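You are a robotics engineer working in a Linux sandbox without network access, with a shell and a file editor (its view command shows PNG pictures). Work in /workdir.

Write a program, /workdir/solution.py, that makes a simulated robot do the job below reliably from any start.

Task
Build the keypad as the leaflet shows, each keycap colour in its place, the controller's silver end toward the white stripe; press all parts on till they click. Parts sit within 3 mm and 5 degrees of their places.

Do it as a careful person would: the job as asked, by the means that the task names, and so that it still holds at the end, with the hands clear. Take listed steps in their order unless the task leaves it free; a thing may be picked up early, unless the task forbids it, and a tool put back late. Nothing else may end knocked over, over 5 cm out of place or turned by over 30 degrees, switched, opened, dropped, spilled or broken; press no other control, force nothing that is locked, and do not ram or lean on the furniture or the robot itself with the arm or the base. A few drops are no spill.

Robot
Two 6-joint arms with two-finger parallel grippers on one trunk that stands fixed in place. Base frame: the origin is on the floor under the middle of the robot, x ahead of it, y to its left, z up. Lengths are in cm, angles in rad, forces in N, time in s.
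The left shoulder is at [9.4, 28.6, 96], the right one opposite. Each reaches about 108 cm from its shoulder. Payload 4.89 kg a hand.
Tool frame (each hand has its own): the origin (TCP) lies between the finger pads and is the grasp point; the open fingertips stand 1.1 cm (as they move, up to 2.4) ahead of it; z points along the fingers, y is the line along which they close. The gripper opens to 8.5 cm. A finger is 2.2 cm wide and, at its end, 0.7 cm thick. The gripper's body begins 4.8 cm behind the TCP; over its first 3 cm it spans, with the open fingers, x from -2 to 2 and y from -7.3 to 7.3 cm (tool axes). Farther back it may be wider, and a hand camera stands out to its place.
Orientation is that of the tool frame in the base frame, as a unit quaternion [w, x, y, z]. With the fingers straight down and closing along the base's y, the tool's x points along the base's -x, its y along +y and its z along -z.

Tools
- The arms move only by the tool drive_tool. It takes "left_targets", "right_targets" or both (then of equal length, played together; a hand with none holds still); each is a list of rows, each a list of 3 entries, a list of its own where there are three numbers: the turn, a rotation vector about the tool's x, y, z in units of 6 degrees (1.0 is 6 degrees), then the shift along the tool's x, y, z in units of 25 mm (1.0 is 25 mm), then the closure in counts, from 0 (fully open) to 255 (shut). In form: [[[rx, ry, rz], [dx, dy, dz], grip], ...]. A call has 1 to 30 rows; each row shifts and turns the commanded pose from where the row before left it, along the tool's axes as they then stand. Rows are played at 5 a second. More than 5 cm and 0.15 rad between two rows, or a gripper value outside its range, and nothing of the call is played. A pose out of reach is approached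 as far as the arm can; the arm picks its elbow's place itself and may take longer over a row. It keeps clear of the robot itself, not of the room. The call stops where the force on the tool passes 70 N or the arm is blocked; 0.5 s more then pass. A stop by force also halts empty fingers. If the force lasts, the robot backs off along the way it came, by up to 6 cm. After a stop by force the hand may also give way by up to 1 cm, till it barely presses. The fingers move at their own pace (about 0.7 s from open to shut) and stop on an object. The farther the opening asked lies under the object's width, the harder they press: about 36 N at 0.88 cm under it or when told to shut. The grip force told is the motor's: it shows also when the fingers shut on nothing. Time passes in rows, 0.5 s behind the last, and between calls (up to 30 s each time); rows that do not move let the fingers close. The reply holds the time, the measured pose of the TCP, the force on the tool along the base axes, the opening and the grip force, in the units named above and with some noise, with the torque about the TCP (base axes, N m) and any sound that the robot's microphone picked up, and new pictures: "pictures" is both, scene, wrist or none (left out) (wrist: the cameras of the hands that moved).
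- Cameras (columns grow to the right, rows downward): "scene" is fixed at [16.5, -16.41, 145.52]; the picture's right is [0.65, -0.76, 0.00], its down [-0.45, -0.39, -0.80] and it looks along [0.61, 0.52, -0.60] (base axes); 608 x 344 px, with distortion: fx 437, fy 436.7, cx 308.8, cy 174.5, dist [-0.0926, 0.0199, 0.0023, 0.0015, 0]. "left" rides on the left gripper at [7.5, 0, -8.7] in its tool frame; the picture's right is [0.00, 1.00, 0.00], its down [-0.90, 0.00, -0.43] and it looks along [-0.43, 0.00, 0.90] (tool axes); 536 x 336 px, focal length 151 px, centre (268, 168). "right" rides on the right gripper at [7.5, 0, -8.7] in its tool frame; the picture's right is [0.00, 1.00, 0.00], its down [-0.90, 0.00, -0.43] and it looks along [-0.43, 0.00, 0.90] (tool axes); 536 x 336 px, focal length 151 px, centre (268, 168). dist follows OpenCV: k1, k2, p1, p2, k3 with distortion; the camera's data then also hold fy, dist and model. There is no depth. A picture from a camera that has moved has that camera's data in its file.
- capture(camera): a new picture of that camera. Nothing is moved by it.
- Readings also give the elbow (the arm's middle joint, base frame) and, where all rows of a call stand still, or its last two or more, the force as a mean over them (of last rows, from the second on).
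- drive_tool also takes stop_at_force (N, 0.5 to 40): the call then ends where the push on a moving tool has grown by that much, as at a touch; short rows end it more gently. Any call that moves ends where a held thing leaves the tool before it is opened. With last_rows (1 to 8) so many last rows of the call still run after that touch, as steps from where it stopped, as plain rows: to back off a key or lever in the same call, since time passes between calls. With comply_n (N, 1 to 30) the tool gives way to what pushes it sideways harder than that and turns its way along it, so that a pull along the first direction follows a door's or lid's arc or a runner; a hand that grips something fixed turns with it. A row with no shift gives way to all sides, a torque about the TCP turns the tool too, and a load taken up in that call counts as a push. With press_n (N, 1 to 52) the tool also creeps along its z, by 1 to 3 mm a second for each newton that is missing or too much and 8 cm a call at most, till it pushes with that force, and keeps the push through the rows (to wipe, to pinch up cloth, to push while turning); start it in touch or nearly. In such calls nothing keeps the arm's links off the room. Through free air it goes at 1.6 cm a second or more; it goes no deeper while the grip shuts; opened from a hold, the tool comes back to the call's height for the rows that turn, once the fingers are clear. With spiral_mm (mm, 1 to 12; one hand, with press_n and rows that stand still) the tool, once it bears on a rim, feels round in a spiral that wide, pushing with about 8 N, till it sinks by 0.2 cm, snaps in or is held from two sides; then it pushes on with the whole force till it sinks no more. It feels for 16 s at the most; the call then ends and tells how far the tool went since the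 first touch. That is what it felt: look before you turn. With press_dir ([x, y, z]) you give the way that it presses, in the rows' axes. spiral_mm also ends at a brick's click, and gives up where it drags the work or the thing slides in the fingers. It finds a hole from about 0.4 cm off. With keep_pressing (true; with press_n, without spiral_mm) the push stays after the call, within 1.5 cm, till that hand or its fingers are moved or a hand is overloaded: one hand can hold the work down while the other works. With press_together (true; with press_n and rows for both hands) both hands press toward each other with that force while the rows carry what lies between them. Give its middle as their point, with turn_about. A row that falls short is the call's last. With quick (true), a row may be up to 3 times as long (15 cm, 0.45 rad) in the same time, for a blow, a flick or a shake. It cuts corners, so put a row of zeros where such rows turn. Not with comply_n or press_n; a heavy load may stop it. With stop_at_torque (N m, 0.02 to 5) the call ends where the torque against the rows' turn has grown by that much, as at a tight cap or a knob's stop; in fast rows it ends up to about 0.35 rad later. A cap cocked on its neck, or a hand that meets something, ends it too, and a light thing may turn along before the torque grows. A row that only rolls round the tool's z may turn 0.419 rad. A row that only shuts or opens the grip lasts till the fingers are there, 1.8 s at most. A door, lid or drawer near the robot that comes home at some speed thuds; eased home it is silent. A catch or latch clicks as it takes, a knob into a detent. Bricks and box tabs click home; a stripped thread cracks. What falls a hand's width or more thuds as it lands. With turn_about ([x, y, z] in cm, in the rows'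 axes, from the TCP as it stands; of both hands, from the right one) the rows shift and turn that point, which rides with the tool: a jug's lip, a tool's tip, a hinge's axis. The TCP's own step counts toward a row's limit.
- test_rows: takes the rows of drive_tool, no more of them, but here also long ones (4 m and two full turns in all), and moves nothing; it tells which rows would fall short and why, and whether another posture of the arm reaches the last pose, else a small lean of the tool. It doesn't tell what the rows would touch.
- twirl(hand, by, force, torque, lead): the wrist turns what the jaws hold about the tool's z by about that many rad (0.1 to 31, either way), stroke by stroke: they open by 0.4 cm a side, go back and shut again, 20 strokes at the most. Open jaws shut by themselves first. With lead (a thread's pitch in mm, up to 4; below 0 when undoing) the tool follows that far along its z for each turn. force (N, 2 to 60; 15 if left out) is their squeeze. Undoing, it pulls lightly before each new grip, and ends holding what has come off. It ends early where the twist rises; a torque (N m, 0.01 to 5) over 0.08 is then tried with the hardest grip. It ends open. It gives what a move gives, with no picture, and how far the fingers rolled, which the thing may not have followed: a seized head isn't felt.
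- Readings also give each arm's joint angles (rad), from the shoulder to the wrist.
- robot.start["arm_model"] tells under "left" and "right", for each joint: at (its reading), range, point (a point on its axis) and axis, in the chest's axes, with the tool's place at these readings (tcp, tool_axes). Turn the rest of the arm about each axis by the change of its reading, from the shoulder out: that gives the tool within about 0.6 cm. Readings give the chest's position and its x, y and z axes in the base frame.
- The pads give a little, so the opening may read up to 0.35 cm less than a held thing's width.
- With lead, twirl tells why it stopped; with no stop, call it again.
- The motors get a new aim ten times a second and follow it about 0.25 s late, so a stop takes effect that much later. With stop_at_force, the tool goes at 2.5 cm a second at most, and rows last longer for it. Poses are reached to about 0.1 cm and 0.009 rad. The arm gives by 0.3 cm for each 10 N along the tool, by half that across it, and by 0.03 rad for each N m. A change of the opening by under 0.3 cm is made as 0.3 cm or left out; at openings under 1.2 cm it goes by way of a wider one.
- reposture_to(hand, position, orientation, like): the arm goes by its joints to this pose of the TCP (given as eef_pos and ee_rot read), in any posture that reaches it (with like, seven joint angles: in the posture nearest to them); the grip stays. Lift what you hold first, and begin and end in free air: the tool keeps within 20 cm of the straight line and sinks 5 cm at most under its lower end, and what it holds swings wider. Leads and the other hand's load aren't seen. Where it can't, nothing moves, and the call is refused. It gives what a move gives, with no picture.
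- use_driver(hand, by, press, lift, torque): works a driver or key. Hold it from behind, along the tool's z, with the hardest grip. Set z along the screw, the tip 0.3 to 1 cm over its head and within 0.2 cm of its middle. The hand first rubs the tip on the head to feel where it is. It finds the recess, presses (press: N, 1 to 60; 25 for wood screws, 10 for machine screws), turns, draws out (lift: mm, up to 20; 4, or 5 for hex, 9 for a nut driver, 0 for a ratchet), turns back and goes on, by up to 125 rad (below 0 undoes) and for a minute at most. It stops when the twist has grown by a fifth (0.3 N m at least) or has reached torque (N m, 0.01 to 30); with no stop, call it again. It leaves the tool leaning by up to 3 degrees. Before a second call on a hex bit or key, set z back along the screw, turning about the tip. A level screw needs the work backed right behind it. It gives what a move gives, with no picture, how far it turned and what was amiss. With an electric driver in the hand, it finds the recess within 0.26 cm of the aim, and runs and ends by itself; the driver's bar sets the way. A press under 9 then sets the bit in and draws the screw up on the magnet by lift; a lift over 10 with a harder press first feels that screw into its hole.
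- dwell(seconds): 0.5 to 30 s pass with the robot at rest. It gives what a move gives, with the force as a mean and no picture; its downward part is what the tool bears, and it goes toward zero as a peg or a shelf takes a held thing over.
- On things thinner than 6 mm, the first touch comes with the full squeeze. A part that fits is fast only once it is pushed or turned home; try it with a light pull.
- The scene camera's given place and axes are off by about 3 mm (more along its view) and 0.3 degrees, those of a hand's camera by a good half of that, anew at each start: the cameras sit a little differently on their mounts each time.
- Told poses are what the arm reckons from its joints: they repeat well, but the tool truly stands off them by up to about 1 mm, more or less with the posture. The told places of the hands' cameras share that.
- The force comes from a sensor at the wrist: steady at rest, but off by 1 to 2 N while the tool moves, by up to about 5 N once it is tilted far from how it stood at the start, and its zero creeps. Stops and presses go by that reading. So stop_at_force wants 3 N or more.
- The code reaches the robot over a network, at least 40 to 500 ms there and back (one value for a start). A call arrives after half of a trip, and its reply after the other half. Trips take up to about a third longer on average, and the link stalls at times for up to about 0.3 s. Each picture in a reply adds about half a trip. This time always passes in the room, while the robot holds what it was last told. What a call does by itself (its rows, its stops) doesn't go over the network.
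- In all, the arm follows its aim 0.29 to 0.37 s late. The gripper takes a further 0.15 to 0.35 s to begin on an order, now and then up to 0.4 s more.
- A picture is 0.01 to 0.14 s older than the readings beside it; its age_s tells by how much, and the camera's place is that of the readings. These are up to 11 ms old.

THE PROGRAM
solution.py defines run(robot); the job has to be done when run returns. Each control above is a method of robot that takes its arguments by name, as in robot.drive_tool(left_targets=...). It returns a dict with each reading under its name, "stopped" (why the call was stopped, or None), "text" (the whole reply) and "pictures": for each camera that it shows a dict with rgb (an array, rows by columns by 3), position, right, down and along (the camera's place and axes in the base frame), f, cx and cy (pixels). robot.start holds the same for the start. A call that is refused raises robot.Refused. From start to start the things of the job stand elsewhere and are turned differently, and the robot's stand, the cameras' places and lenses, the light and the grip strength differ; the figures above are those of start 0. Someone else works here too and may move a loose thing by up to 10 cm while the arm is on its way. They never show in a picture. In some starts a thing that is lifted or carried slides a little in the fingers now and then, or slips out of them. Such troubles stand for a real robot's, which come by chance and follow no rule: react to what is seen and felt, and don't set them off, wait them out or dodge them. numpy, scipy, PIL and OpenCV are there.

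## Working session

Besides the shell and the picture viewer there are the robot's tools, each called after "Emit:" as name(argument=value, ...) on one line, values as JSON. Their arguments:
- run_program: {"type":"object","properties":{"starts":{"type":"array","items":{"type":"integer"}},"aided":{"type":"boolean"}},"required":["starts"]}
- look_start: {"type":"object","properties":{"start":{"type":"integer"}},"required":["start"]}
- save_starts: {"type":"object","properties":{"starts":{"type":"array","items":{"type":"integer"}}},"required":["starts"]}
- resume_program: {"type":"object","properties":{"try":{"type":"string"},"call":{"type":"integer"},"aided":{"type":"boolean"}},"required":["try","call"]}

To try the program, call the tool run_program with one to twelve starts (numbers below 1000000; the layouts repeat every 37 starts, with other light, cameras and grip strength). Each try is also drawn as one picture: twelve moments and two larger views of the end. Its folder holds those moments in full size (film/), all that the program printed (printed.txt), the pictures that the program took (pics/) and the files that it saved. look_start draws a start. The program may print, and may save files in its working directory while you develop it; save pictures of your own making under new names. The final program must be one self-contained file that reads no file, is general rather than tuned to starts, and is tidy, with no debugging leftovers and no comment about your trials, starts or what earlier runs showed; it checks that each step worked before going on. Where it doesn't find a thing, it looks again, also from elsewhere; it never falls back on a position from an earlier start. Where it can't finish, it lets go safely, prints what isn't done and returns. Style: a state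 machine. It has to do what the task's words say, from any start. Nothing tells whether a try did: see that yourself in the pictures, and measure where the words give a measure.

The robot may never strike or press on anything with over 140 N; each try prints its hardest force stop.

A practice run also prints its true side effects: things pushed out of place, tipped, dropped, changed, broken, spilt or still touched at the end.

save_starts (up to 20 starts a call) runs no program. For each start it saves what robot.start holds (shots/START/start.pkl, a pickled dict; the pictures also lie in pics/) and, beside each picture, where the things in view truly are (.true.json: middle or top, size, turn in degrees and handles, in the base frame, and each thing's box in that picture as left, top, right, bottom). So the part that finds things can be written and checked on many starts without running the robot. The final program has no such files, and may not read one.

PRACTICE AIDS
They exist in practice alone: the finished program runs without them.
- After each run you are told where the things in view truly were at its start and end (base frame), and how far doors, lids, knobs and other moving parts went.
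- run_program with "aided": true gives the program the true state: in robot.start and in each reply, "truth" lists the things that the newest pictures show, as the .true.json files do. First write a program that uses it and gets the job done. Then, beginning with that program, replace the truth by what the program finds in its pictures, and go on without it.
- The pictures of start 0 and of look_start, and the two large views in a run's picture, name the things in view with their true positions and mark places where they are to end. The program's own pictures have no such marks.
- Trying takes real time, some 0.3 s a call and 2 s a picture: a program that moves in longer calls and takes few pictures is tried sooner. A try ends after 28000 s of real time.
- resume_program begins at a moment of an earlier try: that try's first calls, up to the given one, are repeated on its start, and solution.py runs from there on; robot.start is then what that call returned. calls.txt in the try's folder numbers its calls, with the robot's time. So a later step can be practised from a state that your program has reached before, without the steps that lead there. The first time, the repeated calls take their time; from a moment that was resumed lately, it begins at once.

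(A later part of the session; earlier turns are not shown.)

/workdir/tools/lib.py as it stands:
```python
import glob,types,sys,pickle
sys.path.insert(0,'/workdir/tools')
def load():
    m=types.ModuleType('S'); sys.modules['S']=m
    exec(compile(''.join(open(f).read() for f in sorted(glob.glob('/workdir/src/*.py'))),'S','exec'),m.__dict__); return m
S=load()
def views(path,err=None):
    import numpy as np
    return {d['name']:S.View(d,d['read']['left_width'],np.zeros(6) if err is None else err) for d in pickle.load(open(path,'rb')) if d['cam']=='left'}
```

```bash
cd /workdir && sed -n '/^ 309 /,/^ 330 /p' runs/023_start33/note.txt | cut -c1-220; cat tools/rv.py
```

```text
 309  618.4 choose>APPROACH orange keycap at (-1.1, +3.8) [102.09  28.09  74.59] 0.74
 309  635.3 approach>GRIP [102.11  28.15  74.59] tilt 0 share 0.65 open False raised False ERR [ 0.41  0.05 -0.51] yaw -21 true tilt 48 | direct False yaw 30 lean -25>-25 cost 29.6 spare 0.0 play 1.2
   [315] STOP stopped in row 10 (left hand): the force on the tool changed by as much as was asked; the commanded pose now lies on the row's lin None [101.71, 27.89, 79.12] [0.7, -0.4, 0.9]
 313  641.8 grip SETBACK ['grip:1554', 'check:1364'] w 3.0
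 315  645.2 recover>CHOOSE 
 318  645.2 choose>APPROACH orange keycap at (-1.1, +3.8) [101.93  28.21  74.59] 0.84
 318  649.6 approach>GRIP [102.13  28.17  74.59] tilt 0 share 0.65 open False raised False ERR [ 0.43  0.07 -0.51] yaw -21 true tilt 46 | direct False yaw -60 lean -25>-25 cost 29.8 spare 0.0 play 1.2
   [324] STOP stopped in row 7 (left hand): the force on the tool changed by as much as was asked; the commanded pose now lies on the row's line None [101.96, 28.53, 79.7] [0.8, -0.1, 1.6]
 322  655.8 grip SETBACK ['grip:1554', 'check:1364'] w 3.0
 324  659.8 recover>CHOOSE 
 327  659.8 choose>APPROACH orange keycap at (-1.1, +3.8) [101.95  28.2   74.59] 0.82
 327  667.4 approach>GRIP [102.15  28.21  74.59] tilt 0 share 0.72 open False raised False ERR [ 0.45  0.01 -0.51] yaw -18 true tilt 44 | direct False yaw -147 lean 47>47 cost 30.9 spare 0.0 play 1.2
   [333] STOP stopped in row 14 (left hand): the force on the tool changed by as much as was asked; the commanded pose now lies on the row's lin None [101.07, 27.51, 77.77] [0.4, -0.4, -0.3]
 331  677.6 grip SETBACK ['grip:1554', 'check:1364'] w 3.0
 333  684.0 recover>CHOOSE 
 336  684.0 choose>SURVEY orange keycap at (-1.1, +3.8) [102.15  28.21  74.59] 0.72
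 336  688.5 survey>CHOOSE 
 340  688.5 choose>SURVEY orange keycap at (-1.1, +3.8) [102.15  28.21  74.59] 0.72
 340  691.8 survey>CHOOSE 
 342  691.8 choose>SURVEY orange keycap at (-1.1, +3.8) [102.15  28.21  74.59] 0.72
 342  695.5 survey>CHOOSE 
 344  695.5 choose>SURVEY orange keycap at (-1.1, +3.8) [102.15  28.21  74.59] 0.72
 344  700.0 survey>CHOOSE 
 346  700.0 choose>SURVEY orange keycap at (-1.1, +3.8) [102.15  28.21  74.59] 0.72
 346  709.5 survey>CHOOSE 
 348  709.5 choose>SURVEY orange keycap at (-1.1, +3.8) [102.15  28.21  74.59] 0.72
 348  713.2 survey>CHOOSE 
 350  713.2 choose>SURVEY orange keycap at (-1.1, +3.8) [102.15  28.21  74.59] 0.72
 350  716.6 survey>CHOOSE 
 352  716.6 choose>SURVEY orange keycap at (-1.1, +3.8) [102.15  28.21  74.59] 0.72
 352  719.7 survey>CHOOSE 
 354  719.7 choose>APPROACH orange keycap at (-1.1, +3.8) [102.1   28.22  74.59] 0.75
 354  725.9 approach>GRIP [102.16  28.2   74.59] tilt 0 share 0.71 open True raised False ERR [ 0.46  0.   -0.51] yaw -18 true tilt 43 | direct False yaw 123 lean 56>56 cost 31.1 spare 0.0 play 1.2
   [360] STOP stopped in row 7 (left hand): the force on the tool changed by as much as was asked; the commanded pose now lies on the row's line None [101.23, 29.56, 78.54] [0.5, -0.5, 1.8]
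 358  733.8 grip SETBACK ['grip:1554', 'check:1364'] w 3.0
 360  739.6 recover>CHOOSE 
 363  739.6 choose>APPROACH orange keycap at (-1.1, +3.8) [101.98  28.22  74.59] 0.82
 363  747.8 approach>GRIP [102.16  28.22  74.59] tilt 0 share 0.72 open False raised False ERR [ 0.46  0.02 -0.51] yaw -16 true tilt 42 | direct False yaw 35 lean -25>-25 cost 32.2 spare 0.0 play 1.2
   [369] STOP stopped in row 9 (left hand): the force on the tool changed by as much as was asked; the commanded pose now lies on the row's line None [101.83, 27.98, 79.25] [0.1, -0.2, 0.7]
 367  754.2 grip SETBACK ['grip:1554', 'check:1364'] w 3.0
 369  757.6 recover>CHOOSE 
 372  757.6 choose>APPROACH orange keycap at (-1.1, +3.8) [102.01  28.3   74.59] 0.82
 372  761.9 approach>GRIP [102.16  28.26  74.59] tilt 0 share 0.71 open True raised False ERR [ 0.36  0.06 -0.51] yaw -18 true tilt 40 | direct False yaw -57 lean -25>-25 cost 32.3 spare 0.0 play 1.2
   [378] STOP stopped in row 5 (left hand): the force on the tool changed by as much as was asked; the commanded pose now lies on the row's line None [101.97, 28.59, 79.48] [0.4, 0.0, 1.2]
 376  767.4 grip SETBACK ['grip:1554', 'check:1364'] w 3.0
 378  771.4 recover>CHOOSE 
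 381  771.4 choose>SURVEY orange keycap at (-1.1, +3.8) [102.16  28.26  74.59] 0.71
 381  776.0 survey>CHOOSE 
 385  776.0 choose>SURVEY orange keycap at (-1.1, +3.8) [102.16  28.26  74.59] 0.71
 385  778.9 survey>CHOOSE 
 387  778.9 choose>SURVEY orange keycap at (-1.1, +3.8) [102.16  28.26  74.59] 0.71
 387  784.8 survey>CHOOSE 
 389  784.8 choose>SURVEY orange keycap at (-1.1, +3.8) [102.16  28.26  74.59] 0.71
 389  790.8 survey>CHOOSE 
 391  790.8 choose>SURVEY orange keycap at (-1.1, +3.8) [102.16  28.26  74.59] 0.71
 391  794.9 survey>CHOOSE 
 393  794.9 choose>SURVEY orange keycap at (-1.1, +3.8) [102.16  28.26  74.59] 0.71
 393  798.2 survey>CHOOSE 
 395  798.2 choose>SURVEY orange keycap at (-1.1, +3.8) [102.16  28.26  74.59] 0.71
 395  803.3 survey>CHOOSE 
 397  803.3 choose>SURVEY orange keycap at (-1.1, +3.8) [102.16  28.26  74.59] 0.71
 397  809.7 survey>CHOOSE 
 399  809.7 choose>APPROACH orange keycap at (-1.1, +3.8) [102.34  28.61  74.59] 0.67
 399  816.5 approach>GRIP [102.15  28.29  74.59] tilt 0 share 0.71 open True raised False ERR [ 0.35 -0.01 -0.41] yaw -14 true tilt 38 | direct False yaw 128 lean 47>47 cost 33.3 spare 0.0 play 1.2
   [405] STOP stopped in row 7 (left hand): the force on the tool changed by as much as was asked; the commanded pose now lies on the row's line None [101.42, 29.33, 78.44] [1.0, 0.3, 0.6]
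 403  824.9 grip SETBACK ['grip:1554', 'check:1364'] w 3.0
 405  830.7 recover>CHOOSE 
 408  830.7 choose>APPROACH orange keycap at (-1.1, +3.8) [102.04  28.34  74.59] 0.86
 408  836.2 approach>GRIP [102.17  28.34  74.59] tilt 0 share 0.72 open True raised False ERR [ 0.37  0.04 -0.41] yaw -15 true tilt 36 | direct False yaw -143 lean 47>47 cost 33.3 spare 0.0 play 1.2
   [414] STOP stopped in row 10 (left hand): the force on the tool changed by as much as was asked; the commanded pose now lies on the row's lin None [101.09, 27.51, 77.46] [0.7, 0.0, -0.7]
 412  845.2 grip SETBACK ['grip:1554', 'check:1364'] w 3.0
 414  851.5 recover>CHOOSE 
 417  851.5 choose>APPROACH orange keycap at (-1.1, +3.8) [102.06  28.43  74.59] 0.82
 417  860.4 approach>GRIP [102.18  28.37  74.59] tilt 0 share 0.77 open True raised False ERR [ 0.38  0.07 -0.41] yaw -14 true tilt 33 | direct False yaw 38 lean -25>-25 cost 34.7 spare 0.0 play 1.2
   [423] STOP stopped in row 6 (left hand): the force on the tool changed by as much as was asked; the commanded pose now lies on the row's line None [101.93, 28.13, 79.11] [0.6, -0.2, 0.3]
 421  866.0 grip SETBACK ['grip:1554', 'check:1364'] w 3.0
 423  869.6 recover>CHOOSE 
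 426  869.6 choose>SURVEY orange keycap at (-1.1, +3.8) [102.18  28.37  74.59] 0.77
 426  874.5 survey>CHOOSE 
 430  874.5 choose>SURVEY orange keycap at (-1.1, +3.8) [102.18  28.37  74.59] 0.77
 430  878.9 survey>CHOOSE 
 432  878.9 choose>SURVEY orange keycap at (-1.1, +3.8) [102.18  28.37  74.59] 0.77
 432  884.1 survey>CHOOSE 
 434  884.1 choose>SURVEY orange keycap at (-1.1, +3.8) [102.18  28.37  74.59] 0.77
 434  887.1 survey>CHOOSE 
 436  887.1 choose>SURVEY orange keycap at (-1.1, +3.8) [102.18  28.37  74.59] 0.77
 436  890.8 survey>CHOOSE 
 438  890.8 choose>SURVEY orange keycap at (-1.1, +3.8) [102.18  28.37  74.59] 0.77
 438  894.3 survey>CHOOSE 
 440  894.3 choose>SURVEY orange keycap at (-1.1, +3.8) [102.18  28.37  74.59] 0.77
 440  898.3 survey>CHOOSE 
 442  898.3 choose>SURVEY orange keycap at (-1.1, +3.8) [102.18  28.37  74.59] 0.77
 442  901.1 survey>CHOOSE 
 444  901.1 choose>APPROACH orange keycap at (-1.1, +3.8) [102.34  28.69  74.59] 0.77
 444  907.0 approach>GRIP [102.16  28.43  74.59] tilt 0 share 0.83 open True raised False ERR [ 0.36  0.03 -0.41] yaw -13 true tilt 31 | direct False yaw -51 lean -25>-25 cost 34.7 spare 0.0 play 1.2
   [450] STOP stopped in row 6 (left hand): the force on the tool changed by as much as was asked; the commanded pose now lies on the row's line None [101.95, 28.75, 79.24] [-0.6, -0.1, 2.5]
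 448  912.6 grip SETBACK ['grip:1554', 'check:1364'] w 2.96
 450  916.4 recover>CHOOSE 
 453  916.4 choose>APPROACH orange keycap at (-1.1, +3.8) [102.03  28.45  74.59] 0.93
 453  921.3 approach>GRIP [102.17  28.43  74.59] tilt 0 share 0.87 open True raised False ERR [ 0.37  0.03 -0.41] yaw -11 true tilt 29 | direct False yaw 131 lean 47>47 cost 35.8 spare 0.0 play 1.2
   [459] STOP stopped in row 7 (left hand): the force on the tool changed by as much as was asked; the commanded pose now lies on the row's line None [101.38, 29.36, 78.03] [0.9, -0.2, 0.8]
 457  929.9 grip SETBACK ['grip:1554', 'check:1364'] w 3.0
 459  936.1 recover>CHOOSE 
 462  936.1 choose>APPROACH orange keycap at (-1.1, +3.8) [102.05  28.45  74.59] 0.92
 462  941.6 approach>GRIP [102.13  28.42  74.59] tilt 0 share 0.88 open True raised False ERR [ 0.33  0.02 -0.41] yaw -11 true tilt 29 | direct False yaw -139 lean 47>47 cost 35.8 spare 0.0 play 1.2
   [468] STOP stopped in row 9 (left hand): the force on the tool changed by as much as was asked; the commanded pose now lies on the row's line None [101.14, 27.63, 77.36] [0.5, -0.7, -1.1]
 466  950.0 grip SETBACK ['grip:1554', 'check:1364'] w 3.0
 468  956.4 recover>CHOOSE 
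 471  956.4 choose>SURVEY orange keycap at (-1.1, +3.8) [102.13  28.42  74.59] 0.88
 471  961.8 survey>CHOOSE 
 475  961.8 choose>SURVEY orange keycap at (-1.1, +3.8) [102.13  28.42  74.59] 0.88
 475  964.9 survey>CHOOSE 
 477  964.9 choose>SURVEY orange keycap at (-1.1, +3.8) [102.13  28.42  74.59] 0.88
 477  968.2 survey>CHOOSE 
 479  968.2 choose>SURVEY orange keycap at (-1.1, +3.8) [102.13  28.42  74.59] 0.88
 479  973.6 survey>CHOOSE 
 481  973.6 choose>SURVEY orange keycap at (-1.1, +3.8) [102.13  28.42  74.59] 0.88
 481  993.1 survey>CHOOSE 
 483  993.1 choose>SURVEY orange keycap at (-1.1, +3.8) [102.13  28.42  74.59] 0.88
 483  998.4 survey>CHOOSE 
 485  998.4 choose>SURVEY orange keycap at (-1.1, +3.8) [102.13  28.42  74.59] 0.88
 485 1002.8 survey>CHOOSE 
 487 1002.8 choose>SURVEY orange keycap at (-1.1, +3.8) [102.13  28.42  74.59] 0.88
 487 1006.6 survey>CHOOSE 
 489 1006.6 choose>APPROACH orange keycap at (-1.1, +3.8) [102.24  28.69  74.59] 0.62
 489 1017.8 approach>GRIP [102.15  28.43  74.59] tilt 0 share 0.89 open True raised False ERR [ 0.35  0.03 -0.41] yaw -10 true tilt 29 | direct False yaw -3 lean -24>-24 cost 36.6 spare 0.0 play 1.2
   [495] STOP stopped in row 10 (left hand): the force on the tool changed by as much as was asked; the commanded pose now lies on the row's lin None [101.79, 28.44, 77.67] [0.4, -0.3, 0.8]
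 493 1023.4 grip SETBACK ['grip:1554', 'check:1364'] w 3.67
 495 1026.4 recover>CHOOSE 
 498 1026.4 choose>APPROACH orange keycap at (-1.1, +3.8) [102.07  28.47  74.59] 0.92
 498 1030.8 approach>GRIP [102.15  28.43  74.59] tilt 0 share 0.89 open True raised False ERR [ 0.35  0.03 -0.41] yaw -11 true tilt 29 | direct False yaw 41 lean -25>-25 cost 37.2 spare 0.0 play 1.2
   [504] STOP stopped in row 7 (left hand): the force on the tool changed by as much as was asked; the commanded pose now lies on the row's line None [101.83, 28.21, 78.58] [-0.4, -0.1, 1.4]
 502 1036.9 grip SETBACK ['grip:1554', 'check:1364'] w 3.0
 504 1040.5 recover>CHOOSE 
 507 1040.5 choose>APPROACH orange keycap at (-1.1, +3.8) [102.03  28.48  74.59] 0.93
 507 1045.0 approach>GRIP [102.16  28.43  74.59] tilt 0 share 0.88 open True raised False ERR [ 0.36  0.03 -0.41] yaw -12 true tilt 29 | direct False yaw -50 lean -25>-25 cost 37.2 spare 0.0 play 1.2
   [513] STOP stopped in row 7 (left hand): the force on the tool changed by as much as was asked; the commanded pose now lies on the row's line None [101.93, 28.72, 78.9] [0.3, 0.3, 0.5]
 511 1050.5 grip SETBACK ['grip:1554', 'check:1364'] w 3.0
 513 1054.3 recover>CHOOSE 
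 516 1054.3 choose>SURVEY orange keycap at (-1.1, +3.8) [102.16  28.43  74.59] 0.88
 516 1059.1 survey>CHOOSE 
 520 1059.1 choose>SURVEY orange keycap at (-1.1, +3.8) [102.16  28.43  74.59] 0.88
 520 1061.7 survey>CHOOSE 
 522 1061.7 choose>SURVEY orange keycap at (-1.1, +3.8) [102.16  28.43  74.59] 0.88
 522 1066.8 survey>CHOOSE 
 524 1066.8 choose>SURVEY orange keycap at (-1.1, +3.8) [102.16  28.43  74.59] 0.88
 524 1071.6 survey>CHOOSE 
 526 1071.6 choose>SURVEY orange keycap at (-1.1, +3.8) [102.16  28.43  74.59] 0.88
 526 1075.1 survey>CHOOSE 
 528 1075.1 choose>SURVEY orange keycap at (-1.1, +3.8) [102.16  28.43  74.59] 0.88
 528 1078.6 survey>CHOOSE 
 530 1078.6 choose>SURVEY orange keycap at (-1.1, +3.8) [102.16  28.43  74.59] 0.88
 530 1082.7 survey>CHOOSE 
 532 1082.7 choose>SURVEY orange keycap at (-1.1, +3.8) [102.16  28.43  74.59] 0.88
 532 1086.2 survey>CHOOSE 
 534 1086.2 choose>SURVEY orange keycap at (-1.1, +3.8) [102.16  28.43  74.59] 0.88
 534 1093.0 survey>CHOOSE 
 538 1093.0 choose>SURVEY orange keycap at (-1.1, +3.8) [102.16  28.43  74.59] 0.88
 538 1096.6 survey>CHOOSE 
 540 1096.6 choose>SURVEY orange keycap at (-1.1, +3.8) [102.16  28.43  74.59] 0.88
 540 1100.2 survey>CHOOSE 
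 542 1100.2 choose>APPROACH orange keycap at (-1.1, +3.8) [102.18  28.05  74.59] 0.70
 542 1100.2 approach>CHOOSE [102.18  28.05  74.59] tilt 0 share 0.70 open True raised False ERR [ 0.38 -0.35 -0.41] yaw -25 true tilt 29 
 542 1100.2 choose>APPROACH yellow keycap at (+1.1, +3.8) [96.81 38.93 74.59] 0.92
 542 1103.8 approach>GRIP [96.81 38.91 74.59] tilt 0 share 0.90 open True raised False ERR [-0.09  0.01 -0.01] yaw -0 true tilt 0 | direct True yaw -27 lean 0>0 cost 0.4 spare 0.0 play 1.2
 544 1111.3 grip>CARRY w 1.79 (1.78) f 27.2 hold [0.05 0.   2.74]
 548 1119.3 carry>INSERT CERR [-0.1  -0.06] 0.2 foot-seat [0.02 0.06 0.5 ] case [82.1  37.24] ERR [-0.06  0.13 -0.35] yaw 0 true tilt 0
   [556] press 7 None at [86.09 36.79 79.5 ] gap 0.11 None  [] F [-0.5, 0.6, 7.5] w 1.79
   [557] press 27 None at [86.08 36.81 79.36] gap -0.03 snap  [] F [-7.1, 0.6, 26.3] w 1.79
 555 1127.5 insert>CHOOSE 
 559 1127.5 choose>APPROACH green keycap at (+3.3, +3.8) [92.26 13.18 74.59] 0.90
 559 1130.1 approach>GRIP [92.24 13.08 74.59] tilt 0 share 0.91 open True raised False ERR [-0.16 -0.02 -0.01] yaw 0 true tilt 0 | direct True yaw -20 lean 0>0 cost 0.4 spare 0.0 play 1.2
 561 1137.8 grip>CARRY w 1.79 (1.78) f 27.8 hold [0.02 0.   2.72]
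 565 1143.5 carry>INSERT CERR [-0.1  -0.08] 0.2 foot-seat [0.01 0.03 0.7 ] case [82.1  37.22] ERR [-0.02  0.11 -0.14] yaw 0 true tilt 0
   [571] press 7 None at [86.42 34.63 79.49] gap 0.12 None  [] F [-0.1, 1.7, 7.1] w 1.79
   [572] press 27 None at [86.43 34.64 79.37] gap 0.00 snap  [] F [-5.3, 3.9, 28.1] w 1.79
 570 1152.0 insert>CHOOSE 
 574 1152.0 choose>APPROACH white keycap at (-3.3, -3.8) [70.46 37.41 74.59] 0.89
 574 1156.0 approach>GRIP [70.44 37.45 74.59] tilt 0 share 0.93 open True raised False ERR [-0.06 -0.05 -0.01] yaw 0 true tilt 0 | direct True yaw 41 lean 0>0 cost 0.5 spare 0.0 play 1.2
 576 1164.3 grip>CARRY w 1.79 (1.78) f 27.4 hold [-0.08  0.    2.7 ]
 580 1172.4 carry>INSERT CERR [-0.1   0.04] -0.0 foot-seat [0.   0.05 0.48] case [82.1  37.24] ERR [-0.06 -0.14 -0.37] yaw -1 true tilt 0
   [588] press 7 None at [77.86 39.89 79.7 ] gap 0.35 None  [] F [-1.1, 0.4, 8.1] w 1.79
   [589] press 7 4 at [78.   39.65 79.44] gap 0.09 None it sank and bears again,  [' [0.14, -0.23, -0.25]'] F [1.4, -2.0, 3.5] w 1.79
   [590] press 27 None at [77.99 39.62 79.29] gap -0.06 snap  [] F [-6.2, -5.4, 27.1] w 1.79
 587 1190.5 insert>CHOOSE 
 592 1190.5 choose>APPROACH pink keycap at (-1.1, -3.8) [69.91 32.4  74.59] 0.89
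 592 1194.5 approach>GRIP [69.94 32.44 74.59] tilt 0 share 0.91 open True raised False ERR [-0.16 -0.06 -0.01] yaw -2 true tilt 0 | direct True yaw -21 lean 0>0 cost 0.4 spare 0.0 play 1.2
 594 1202.5 grip>CARRY w 1.79 (1.78) f 27.5 hold [-0.09  0.    2.72]
 598 1210.6 carry>INSERT CERR [-0.08 -0.02] -0.0 foot-seat [-0.01  0.01  0.54] case [82.12 37.28] ERR [-0.02  0.08 -0.31] yaw -1 true tilt 1
   [606] press 7 None at [78.22 37.91 79.48] gap 0.11 None  [] F [-0.3, 0.5, 6.2] w 1.79
   [607] press 27 None at [78.23 37.92 79.36] gap -0.01 snap  [] F [-6.8, 0.1, 26.0] w 1.79
 605 1219.0 insert>CHOOSE 
 609 1219.0 choose>APPROACH purple keycap at (+1.1, -3.8) [68.55 12.08 74.59] 0.92
 609 1222.8 approach>GRIP [68.53 12.04 74.59] tilt 0 share 0.94 open True raised False  | direct True yaw 27 lean 0>0 cost 0.4 spare 0.0 play 1.2
 611 1231.4 grip>CARRY w 1.79 (1.78) f 27.2 hold [-0.06  0.    2.76]
 615 1237.2 carry>INSERT CERR [-0.08 -0.04] 0.2 foot-seat [0.02 0.02 0.64] case [82.12 37.26] 
   [621] press 7 None at [78.62 35.5  79.55] gap 0.14 None  [] F [-0.1, -2.0, 7.8] w 1.79
   [622] press 27 None at [78.63 35.44 79.39] gap -0.02 snap  [] F [-5.6, -2.1, 26.4] w 1.79
 620 1245.6 insert>CHOOSE 
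 624 1245.6 choose>APPROACH blue keycap at (+3.3, -3.8) [72.6  42.32 74.59] 0.90
 624 1250.0 approach>GRIP [72.57 42.31 74.59] tilt 0 share 0.92 open True raised False  | direct True yaw -38 lean 0>0 cost 0.5 spare 0.0 play 1.2
 626 1258.8 grip>CARRY w 1.79 (1.78) f 28.1 hold [ 0.   -0.    2.71]
 630 1264.0 carry>INSERT CERR [-0.11 -0.  ] 0.0 foot-seat [0.04 0.02 0.72] case [82.09 37.3 ] 
   [636] press 7 None at [78.93 33.47 79.47] gap 0.11 None  [] F [-0.1, 0.6, 6.1] w 1.79
   [637] press 27 None at [78.94 33.45 79.34] gap -0.02 snap  [] F [-7.8, 0.7, 28.1] w 1.79
 635 1272.5 insert>CHOOSE 
 639 1272.5 choose>APPROACH controller at (+0.0, +0.0) [85.03 59.5  74.57] 0.94
 639 1275.8 approach>GRIP [85.03 59.47 74.57] tilt 0 share 0.89 open True raised False ERR [-0.07 -0.03 -0.03] yaw -0 true tilt 0 | direct True yaw 6 lean 0>0 cost 0.4 spare 0.0 play 1.2
 641 1284.5 grip>CARRY w 1.87 (1.86) f 28.4 hold [ 0.01 -0.    2.79]
DROP controller at (+0.0, +0.0) path [83.57 48.32]
 647 1292.3 recover>CHOOSE 
 650 1292.3 choose>APPROACH controller at (+0.0, +0.0) [87.09 38.7  76.89] 0.59
 650 1297.0 approach>CHOOSE [87.09 38.7  76.89] tilt 82 share 0.59 open True raised True ERR [ 7.29 -7.5   2.29] yaw 86 true tilt 0 
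 652 1297.0 choose>APPROACH controller at (+0.0, +0.0) [79.72 46.16 74.57] 0.80
 652 1310.3 approach>GRIP [79.75 46.15 74.57] tilt 0 share 0.78 open False raised False ERR [-0.05 -0.05 -0.03] yaw -2 true tilt 0 | direct False yaw 106 lean 47>47 cost 4.1 spare 0.0 play 1.2
 656 1326.3 grip>SET_DOWN w 3.39 (3.38) f 28.0 hold [-1.2   0.    2.86]
 660 1342.0 set_down>CHOOSE [82.33 65.98 74.57] tilt 0 yaw -90
 667 1342.0 choose>APPROACH controller at (+0.0, +0.0) [82.33 65.98 74.57] 1.00
 667 1349.8 approach>GRIP [82.17 65.92 74.57] tilt 0 share 0.84 open True raised False ERR [-0.13 -0.08 -0.03] yaw -0 true tilt 0 | direct True yaw 2 lean 0>0 cost 0.4 spare 0.0 play 1.2
 671 1358.9 grip>CARRY w 1.87 (1.86) f 27.8 hold [0.04 0.   2.85]
 675 1365.7 carry>INSERT CERR [-0.08 -0.02] 0.0 foot-seat [ 0.   -0.02  0.82] case [82.12 37.28] ERR [ 0.02 -0.14 -0.06] yaw -0 true tilt 0
   [681] press 7 None at [82.11 37.28 79.47] gap 0.40 None  [] F [1.4, -2.4, 5.8] w 1.87
   [682] press 7 4 at [82.21 37.08 79.21] gap 0.14 None it sank and bears again,  [' [0.07, -0.22, -0.25]'] F [1.9, -3.3, 2.6] w 1.87
   [683] press 27 None at [82.2  37.08 79.08] gap 0.01 snap  [] F [-3.4, -4.3, 27.1] w 1.87
 680 1381.5 insert>CHOOSE 
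 685 1381.5 choose>APPROACH screen at (+0.0, +0.0) [98.76 58.17 74.94] 0.95
 685 1384.9 approach>GRIP [98.71 58.17 74.94] tilt 0 share 0.89 open True raised False ERR [-0.09 -0.03 -0.06] yaw 1 true tilt 0 | direct False yaw 24 lean -7>-7 cost 2.7 spare 0.0 play 1.2
 687 1393.7 grip>SET_DOWN w 4.8 (4.78) f 27.4 hold [ 0.11 -0.    2.86]
 691 1405.6 set_down>CHOOSE [79.56 68.06 74.94] tilt 0 yaw 0
 698 1405.6 choose>APPROACH screen at (+0.0, +0.0) [79.56 68.06 74.94] 1.00
 698 1413.6 approach>GRIP [79.56 68.05 74.94] tilt 0 share 0.86 open True raised False ERR [-0.14 -0.05 -0.06] yaw 0 true tilt 0 | direct True yaw 0 lean 0>0 cost 0.0 spare 0.0 play 1.2
 702 1422.2 grip>CARRY w 4.8 (4.78) f 27.7 hold [0.02 0.   3.12]
 706 1429.8 carry>INSERT CERR [-0.06  0.04] -0.2 foot-seat [-0.    0.01  1.66] case [82.14 37.14] ERR [-0.16 -0.15 -0.21] yaw -0 true tilt 0
   [713] press 7 None at [82.22 37.15 79.54] gap 0.45 None  [] F [0.5, 0.3, 1.1] w 4.8
   [714] press 27 None at [82.13 37.13 79.04] gap -0.05 snap  [] F [-6.3, 0.0, 25.2] w 4.8
 712 1438.2 insert>CHOOSE 
 716 1438.2 choose>APPROACH knob at (-5.0, +0.0) [82.02 19.55 74.84] 0.91
 716 1444.4 approach>GRIP [82.04 19.6  74.84] tilt 0 share 0.85 open True raised False  | direct True yaw -3 lean 0>0 cost 0.3 spare 0.0 play 1.2
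 720 1454.7 grip>CARRY w 2.03 (2.02) f 27.5 hold [-0.    0.    2.72]
DROP knob at (-5.0, +0.0) near [104.    26.67]
 726 1461.5 recover>CHOOSE 
 729 1461.5 choose>APPROACH knob at (-5.0, +0.0) [66.51 16.64 74.84] 0.91
 729 1469.8 approach>GRIP [66.55 16.65 74.84] tilt 0 share 0.86 open True raised False  | direct True yaw 3 lean 0>0 cost 0.3 spare 0.0 play 1.2
 733 1478.0 grip>CARRY w 1.99 (2.02) f 27.6 hold [0.02 0.   2.83]
 737 1484.3 carry>INSERT CERR [-0.05 -0.08] -0.2 foot-seat [-0.02 -0.02  1.51] case [82.15 37.12] 
   [743] press 7 None at [81.44 42.02 79.52] gap 0.47 None  [] F [3.1, -2.4, 2.0] w 1.99
   [744] press 27 None at [81.45 42.06 78.4 ] gap -0.65 snap  [] F [-3.7, -0.2, 26.0] w 1.95
 742 1492.7 insert>CHOOSE 
 746 1492.7 choose>APPROACH knob at (+5.0, +0.0) [98.93 25.6  74.84] 0.87
 746 1497.8 approach>GRIP [98.87 25.57 74.81] tilt 180 share 0.84 open True raised False  | direct False yaw -1 lean -34>56 cost 8.3 spare 0.0 play 1.2
 750 1506.0 grip>SET_DOWN w 1.87 (2.12) f 27.6 hold [-0.57  0.    1.74]
   [758] STOP stopped in row 12 (left hand): the force on the tool changed by as much as was asked; the commanded pose now lies on the row's lin None [79.85, 25.39, 77.67] [1.1, -0.5, 0.9]
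 754 1518.1 set_down>CHOOSE [79.88 23.44 74.99] tilt 90 yaw 90
 760 1518.1 choose>APPROACH knob at (+5.0, +0.0) [79.88 23.44 74.99] 1.00
 760 1530.9 approach>GRIP [79.83 25.54 74.84] tilt 0 share 0.82 open True raised False  | direct True yaw 5 lean 0>0 cost 0.3 spare 0.0 play 1.2
 766 1538.8 grip>CARRY w 1.95 (2.12) f 27.7 hold [-0.01  0.    2.81]
DROP knob at (+5.0, +0.0) rim [76.75 31.44]
 772 1544.5 recover>CHOOSE 
 775 1544.5 choose>APPROACH knob at (+5.0, +0.0) [69.83 29.44 74.84] 0.80
 775 1551.2 approach>GRIP [69.78 29.43 74.98] tilt 90 share 0.86 open True raised False  | direct False yaw 19 lean 56>-34 cost 3.8 spare 0.0 play 1.2
   [781] STOP stopped in row 9 (left hand): the force on the tool changed by as much as was asked; the commanded pose now lies on the row's line None [71.67, 30.07, 77.27] [0.0, -0.3, 2.3]
 779 1557.7 grip SETBACK ['grip:1554', 'check:1364'] w 3.28
 781 1562.1 recover>CHOOSE 
 784 1562.1 choose>APPROACH knob at (+5.0, +0.0) [69.93 29.44 74.84] 0.81
 784 1570.0 approach>GRIP [69.79 29.42 74.98] tilt 90 share 0.85 open True raised False  | direct False yaw 20 lean 56>-34 cost 6.3 spare 0.0 play 1.2
   [790] STOP stopped in row 9 (left hand): the force on the tool changed by as much as was asked; the commanded pose now lies on the row's line None [71.62, 30.04, 77.21] [0.0, -0.5, 2.2]
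 788 1576.3 grip SETBACK ['grip:1554', 'check:1364'] w 3.2
 790 1580.7 recover>CHOOSE 
 793 1580.7 choose>APPROACH knob at (+5.0, +0.0) [69.94 29.46 74.84] 0.80
 793 1587.0 approach>GRIP [69.78 29.44 74.98] tilt 90 share 0.85 open True raised False  | direct False yaw 19 lean 20>-34 cost 6.4 spare 0.0 play 1.2
 797 1596.6 grip>SET_DOWN w 1.95 (2.12) f 27.6 hold [0.73 0.   2.19]
 801 1608.5 set_down>CHOOSE [67.23 29.65 75.25] tilt 36 yaw 0
 808 1608.5 choose>APPROACH knob at (+5.0, +0.0) [67.23 29.65 75.25] 1.00
 808 1615.9 approach>GRIP [66.6  29.74 74.84] tilt 0 share 0.86 open True raised False  | direct True yaw -3 lean 0>0 cost 0.3 spare 0.0 play 1.2
 812 1624.0 grip>CARRY w 1.99 (2.12) f 27.6 hold [0.01 0.   2.78]
 816 1632.6 carry>INSERT CERR [-0.04 -0.03] -0.2 foot-seat [-0.06  0.02  1.3 ] case [82.16 37.17] 
   [824] press 7 None at [82.86 32.25 80.15] gap 1.15 None  [] F [-1.0, 0.3, 8.1] w 1.99
   [825] press 7 4 at [82.9  32.21 80.12] gap 1.12 None  [' [0.04, -0.04, -0.04]'] F [1.7, 2.1, 4.6] w 1.87
   [826] press 27 5 at [82.75 31.62 80.12] gap 1.12 None  [' [-0.15, -0.57, 0.0]'] F [3.6, -1.7, 8.2] w 1.87
 823 1670.4 insert>CARRY 
 827 1674.8 carry>INSERT CERR [-0.05 -0.04] -0.3 foot-seat [0.   0.03 1.37] case [82.15 37.16] 
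   [833] press 7 None at [82.94 32.22 80.12] gap 1.12 None  [] F [-1.7, 0.0, 8.0] w 1.87
   [834] press 7 4 at [82.9  32.15 80.1 ] gap 1.10 None  [' [-0.02, -0.07, 0.0]'] F [1.5, 0.4, 6.7] w 1.87
   [835] press 27 5 at [82.68 31.66 80.11] gap 1.11 None  [' [-0.23, -0.48, -0.01]'] F [3.9, -1.7, 8.2] w 1.87
 832 1712.7 insert>SET_DOWN 
 836 1725.6 set_down>CHOOSE [82.11 23.6  74.84] tilt 0 yaw -0
 843 1725.6 choose>APPROACH knob at (+5.0, +0.0) [82.11 23.6  74.84] 1.00
 843 1730.8 approach>GRIP [82.05 23.61 74.84] tilt 0 share 0.81 open True raised False  | direct True yaw -6 lean 0>0 cost 0.3 spare 0.0 play 1.2
 847 1741.0 grip>CARRY w 1.91 (2.02) f 27.8 hold [0.07 0.   2.76]
 851 1749.7 carry>INSERT CERR [-0.06 -0.02] -0.1 foot-seat [-0.02  0.05  1.31] case [82.14 37.18] 
   [859] press 7 None at [82.92 32.24 80.16] gap 1.18 None  [] F [-0.7, 0.3, 6.6] w 1.91
   [860] press 7 4 at [82.85 32.32 80.12] gap 1.14 None  [' [-0.06, 0.06, -0.02]'] F [-0.9, -2.5, 9.1] w 1.91
   [861] press 27 5 at [82.38 32.49 80.12] gap 1.14 None  [' [-0.49, 0.19, -0.01]'] F [-2.4, -2.4, 10.0] w 1.87
 858 1787.4 insert>CARRY 
 862 1794.1 carry>INSERT CERR [-0.05 -0.06] -0.3 foot-seat [ 0.05 -0.    1.17] case [82.15 37.14] 
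   [870] press 7 None at [82.98 32.14 80.11] gap 1.13 None  [] F [-0.3, 0.1, 6.3] w 1.87
   [871] press 7 4 at [82.98 32.17 80.11] gap 1.13 None  [' [-0.02, 0.06, -0.01]'] F [-1.2, -1.3, 7.8] w 1.87
   [872] press 27 5 at [82.48 32.47 80.1 ] gap 1.12 None  [' [-0.49, 0.27, -0.01]'] F [-0.8, -2.0, 8.1] w 1.87
 869 1831.9 insert>SET_DOWN 
 873 1845.1 set_down>CHOOSE [82.46 23.6  74.84] tilt 0 yaw -0
 880 1845.1 choose>APPROACH knob at (+5.0, +0.0) [82.46 23.6  74.84] 1.00
 880 1852.9 approach>GRIP [82.51 23.61 74.81] tilt 180 share 0.83 open True raised False  | direct False yaw 8 lean -34>56 cost 8.3 spare 0.0 play 1.2
 884 1861.6 grip>SET_DOWN w 1.91 (2.12) f 27.6 hold [-0.57  0.    1.77]
   [892] STOP stopped in row 12 (left hand): the force on the tool changed by as much as was asked; the commanded pose now lies on the row's lin None [76.82, 25.25, 77.68] [1.1, -0.9, 1.8]
 888 1873.8 set_down>CHOOSE [76.74 23.24 74.99] tilt 90 yaw 90
 894 1873.8 choose>APPROACH knob at (+5.0, +0.0) [76.74 23.24 74.99] 1.00
 894 1881.6 approach>GRIP [76.79 23.64 74.98] tilt 90 share 0.82 open True raised False  | direct False yaw 90 lean -34>56 cost 4.1 spare 0.0 play 1.2
 898 1894.7 grip>SET_DOWN w 1.99 (2.12) f 27.8 hold [-0.97 -0.    2.85]
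 902 1910.3 set_down>CHOOSE [72.87 21.89 74.84] tilt 0 yaw 90
 909 1910.3 choose>APPROACH knob at (+5.0, +0.0) [72.87 21.89 74.84] 1.00
 909 1920.8 approach>GRIP [72.85 21.94 74.84] tilt 0 share 0.84 open True raised False  | direct True yaw 7 lean 0>0 cost 0.3 spare 0.0 play 1.2
 913 1929.1 grip>CARRY w 1.99 (2.12) f 28.0 hold [-0.01  0.    2.81]
 917 1935.8 carry>INSERT CERR [-0.06 -0.05] -0.2 foot-seat [ 0.04 -0.01  1.5 ] case [82.14 37.15] 
   [923] press 7 None at [82.92 32.31 79.09] gap 0.06 None  [] F [1.6, 1.1, 0.9] w 1.99
   [924] press 27 None at [82.96 32.27 78.41] gap -0.62 snap  [] F [-6.4, 1.4, 26.9] w 1.95
 922 1944.2 insert>CHOOSE 
 926 1944.2 choose>FINISH 
 926 1947.4 finish>DONE 
"""views of a dev run: Run('015').view(n), .keypad(n), .truth(n)"""
from lib import *; import numpy as np,cv2,json,time,collections
np.set_printoptions(precision=2,suppress=True,linewidth=170)
class Run:
    def __init__(s,tag):
        s.dir=glob.glob(f'/workdir/runs/{tag}' if '_' in tag else f'/workdir/runs/{tag}_*')[0]; L=pickle.load(open(s.dir+'/looks.pkl','rb'))
        fs=sorted((f for f in glob.glob(s.dir+'/pics/*_left.png')),key=lambda f:int(f.split('/')[-1].split('_')[0]))[-len(L):]
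        s.L={l['n']:dict(l,file=f) for l,f in zip(L,fs)}
    def view(s,n):
        l=s.L[n]; j=json.load(open(l['file'][:-3]+'json')); j['rgb']=cv2.imread(l['file'])[...,::-1]; v=S.View(j,l['opening'],l['err']); v.raw=j['rgb']; return v
    def keypad(s,n):
        p,yaw,m=s.L[n]['keypad']; return S.Keypad(S.flat_pose(*p,yaw),[S.LEAFLET[i] for i in m])
    def truth(s,n): return s.L[n]['truth']
def sheet(ims,k,f='/workdir/v/a.png'):
    ims=list(ims); k=min(k,len(ims))
    while len(ims)%k: ims.append(ims[0]*0)
    cv2.imwrite(f,np.vstack([np.hstack(ims[i:i+k]) for i in range(0,len(ims),k)])[...,::-1])
def crop(v,p,h,im=None,size=360):
    c=v.project(np.array(p,float)).round().astype(int)+200
    return cv2.resize(np.pad(v.raw if im is None else im,((200,200),(200,200),(0,0)))[c[1]-h:c[1]+h,c[0]-h:c[0]+h],(size,size),interpolation=cv2.INTER_CUBIC)
if __name__=='__main__':
    R=Run(sys.argv[1]); ims=[]
    for n in map(int,sys.argv[2].split(',')):
        v=R.view(n); im=np.ascontiguousarray(crop(v,sys.argv[3:6],int(sys.argv[6])) if len(sys.argv)>3 else v.raw)
        cv2.putText(im,str(n),(4,16),0,.55,(255,255,0),1); ims.append(im)
    sheet(ims,4 if len(sys.argv)>3 else 3)
```

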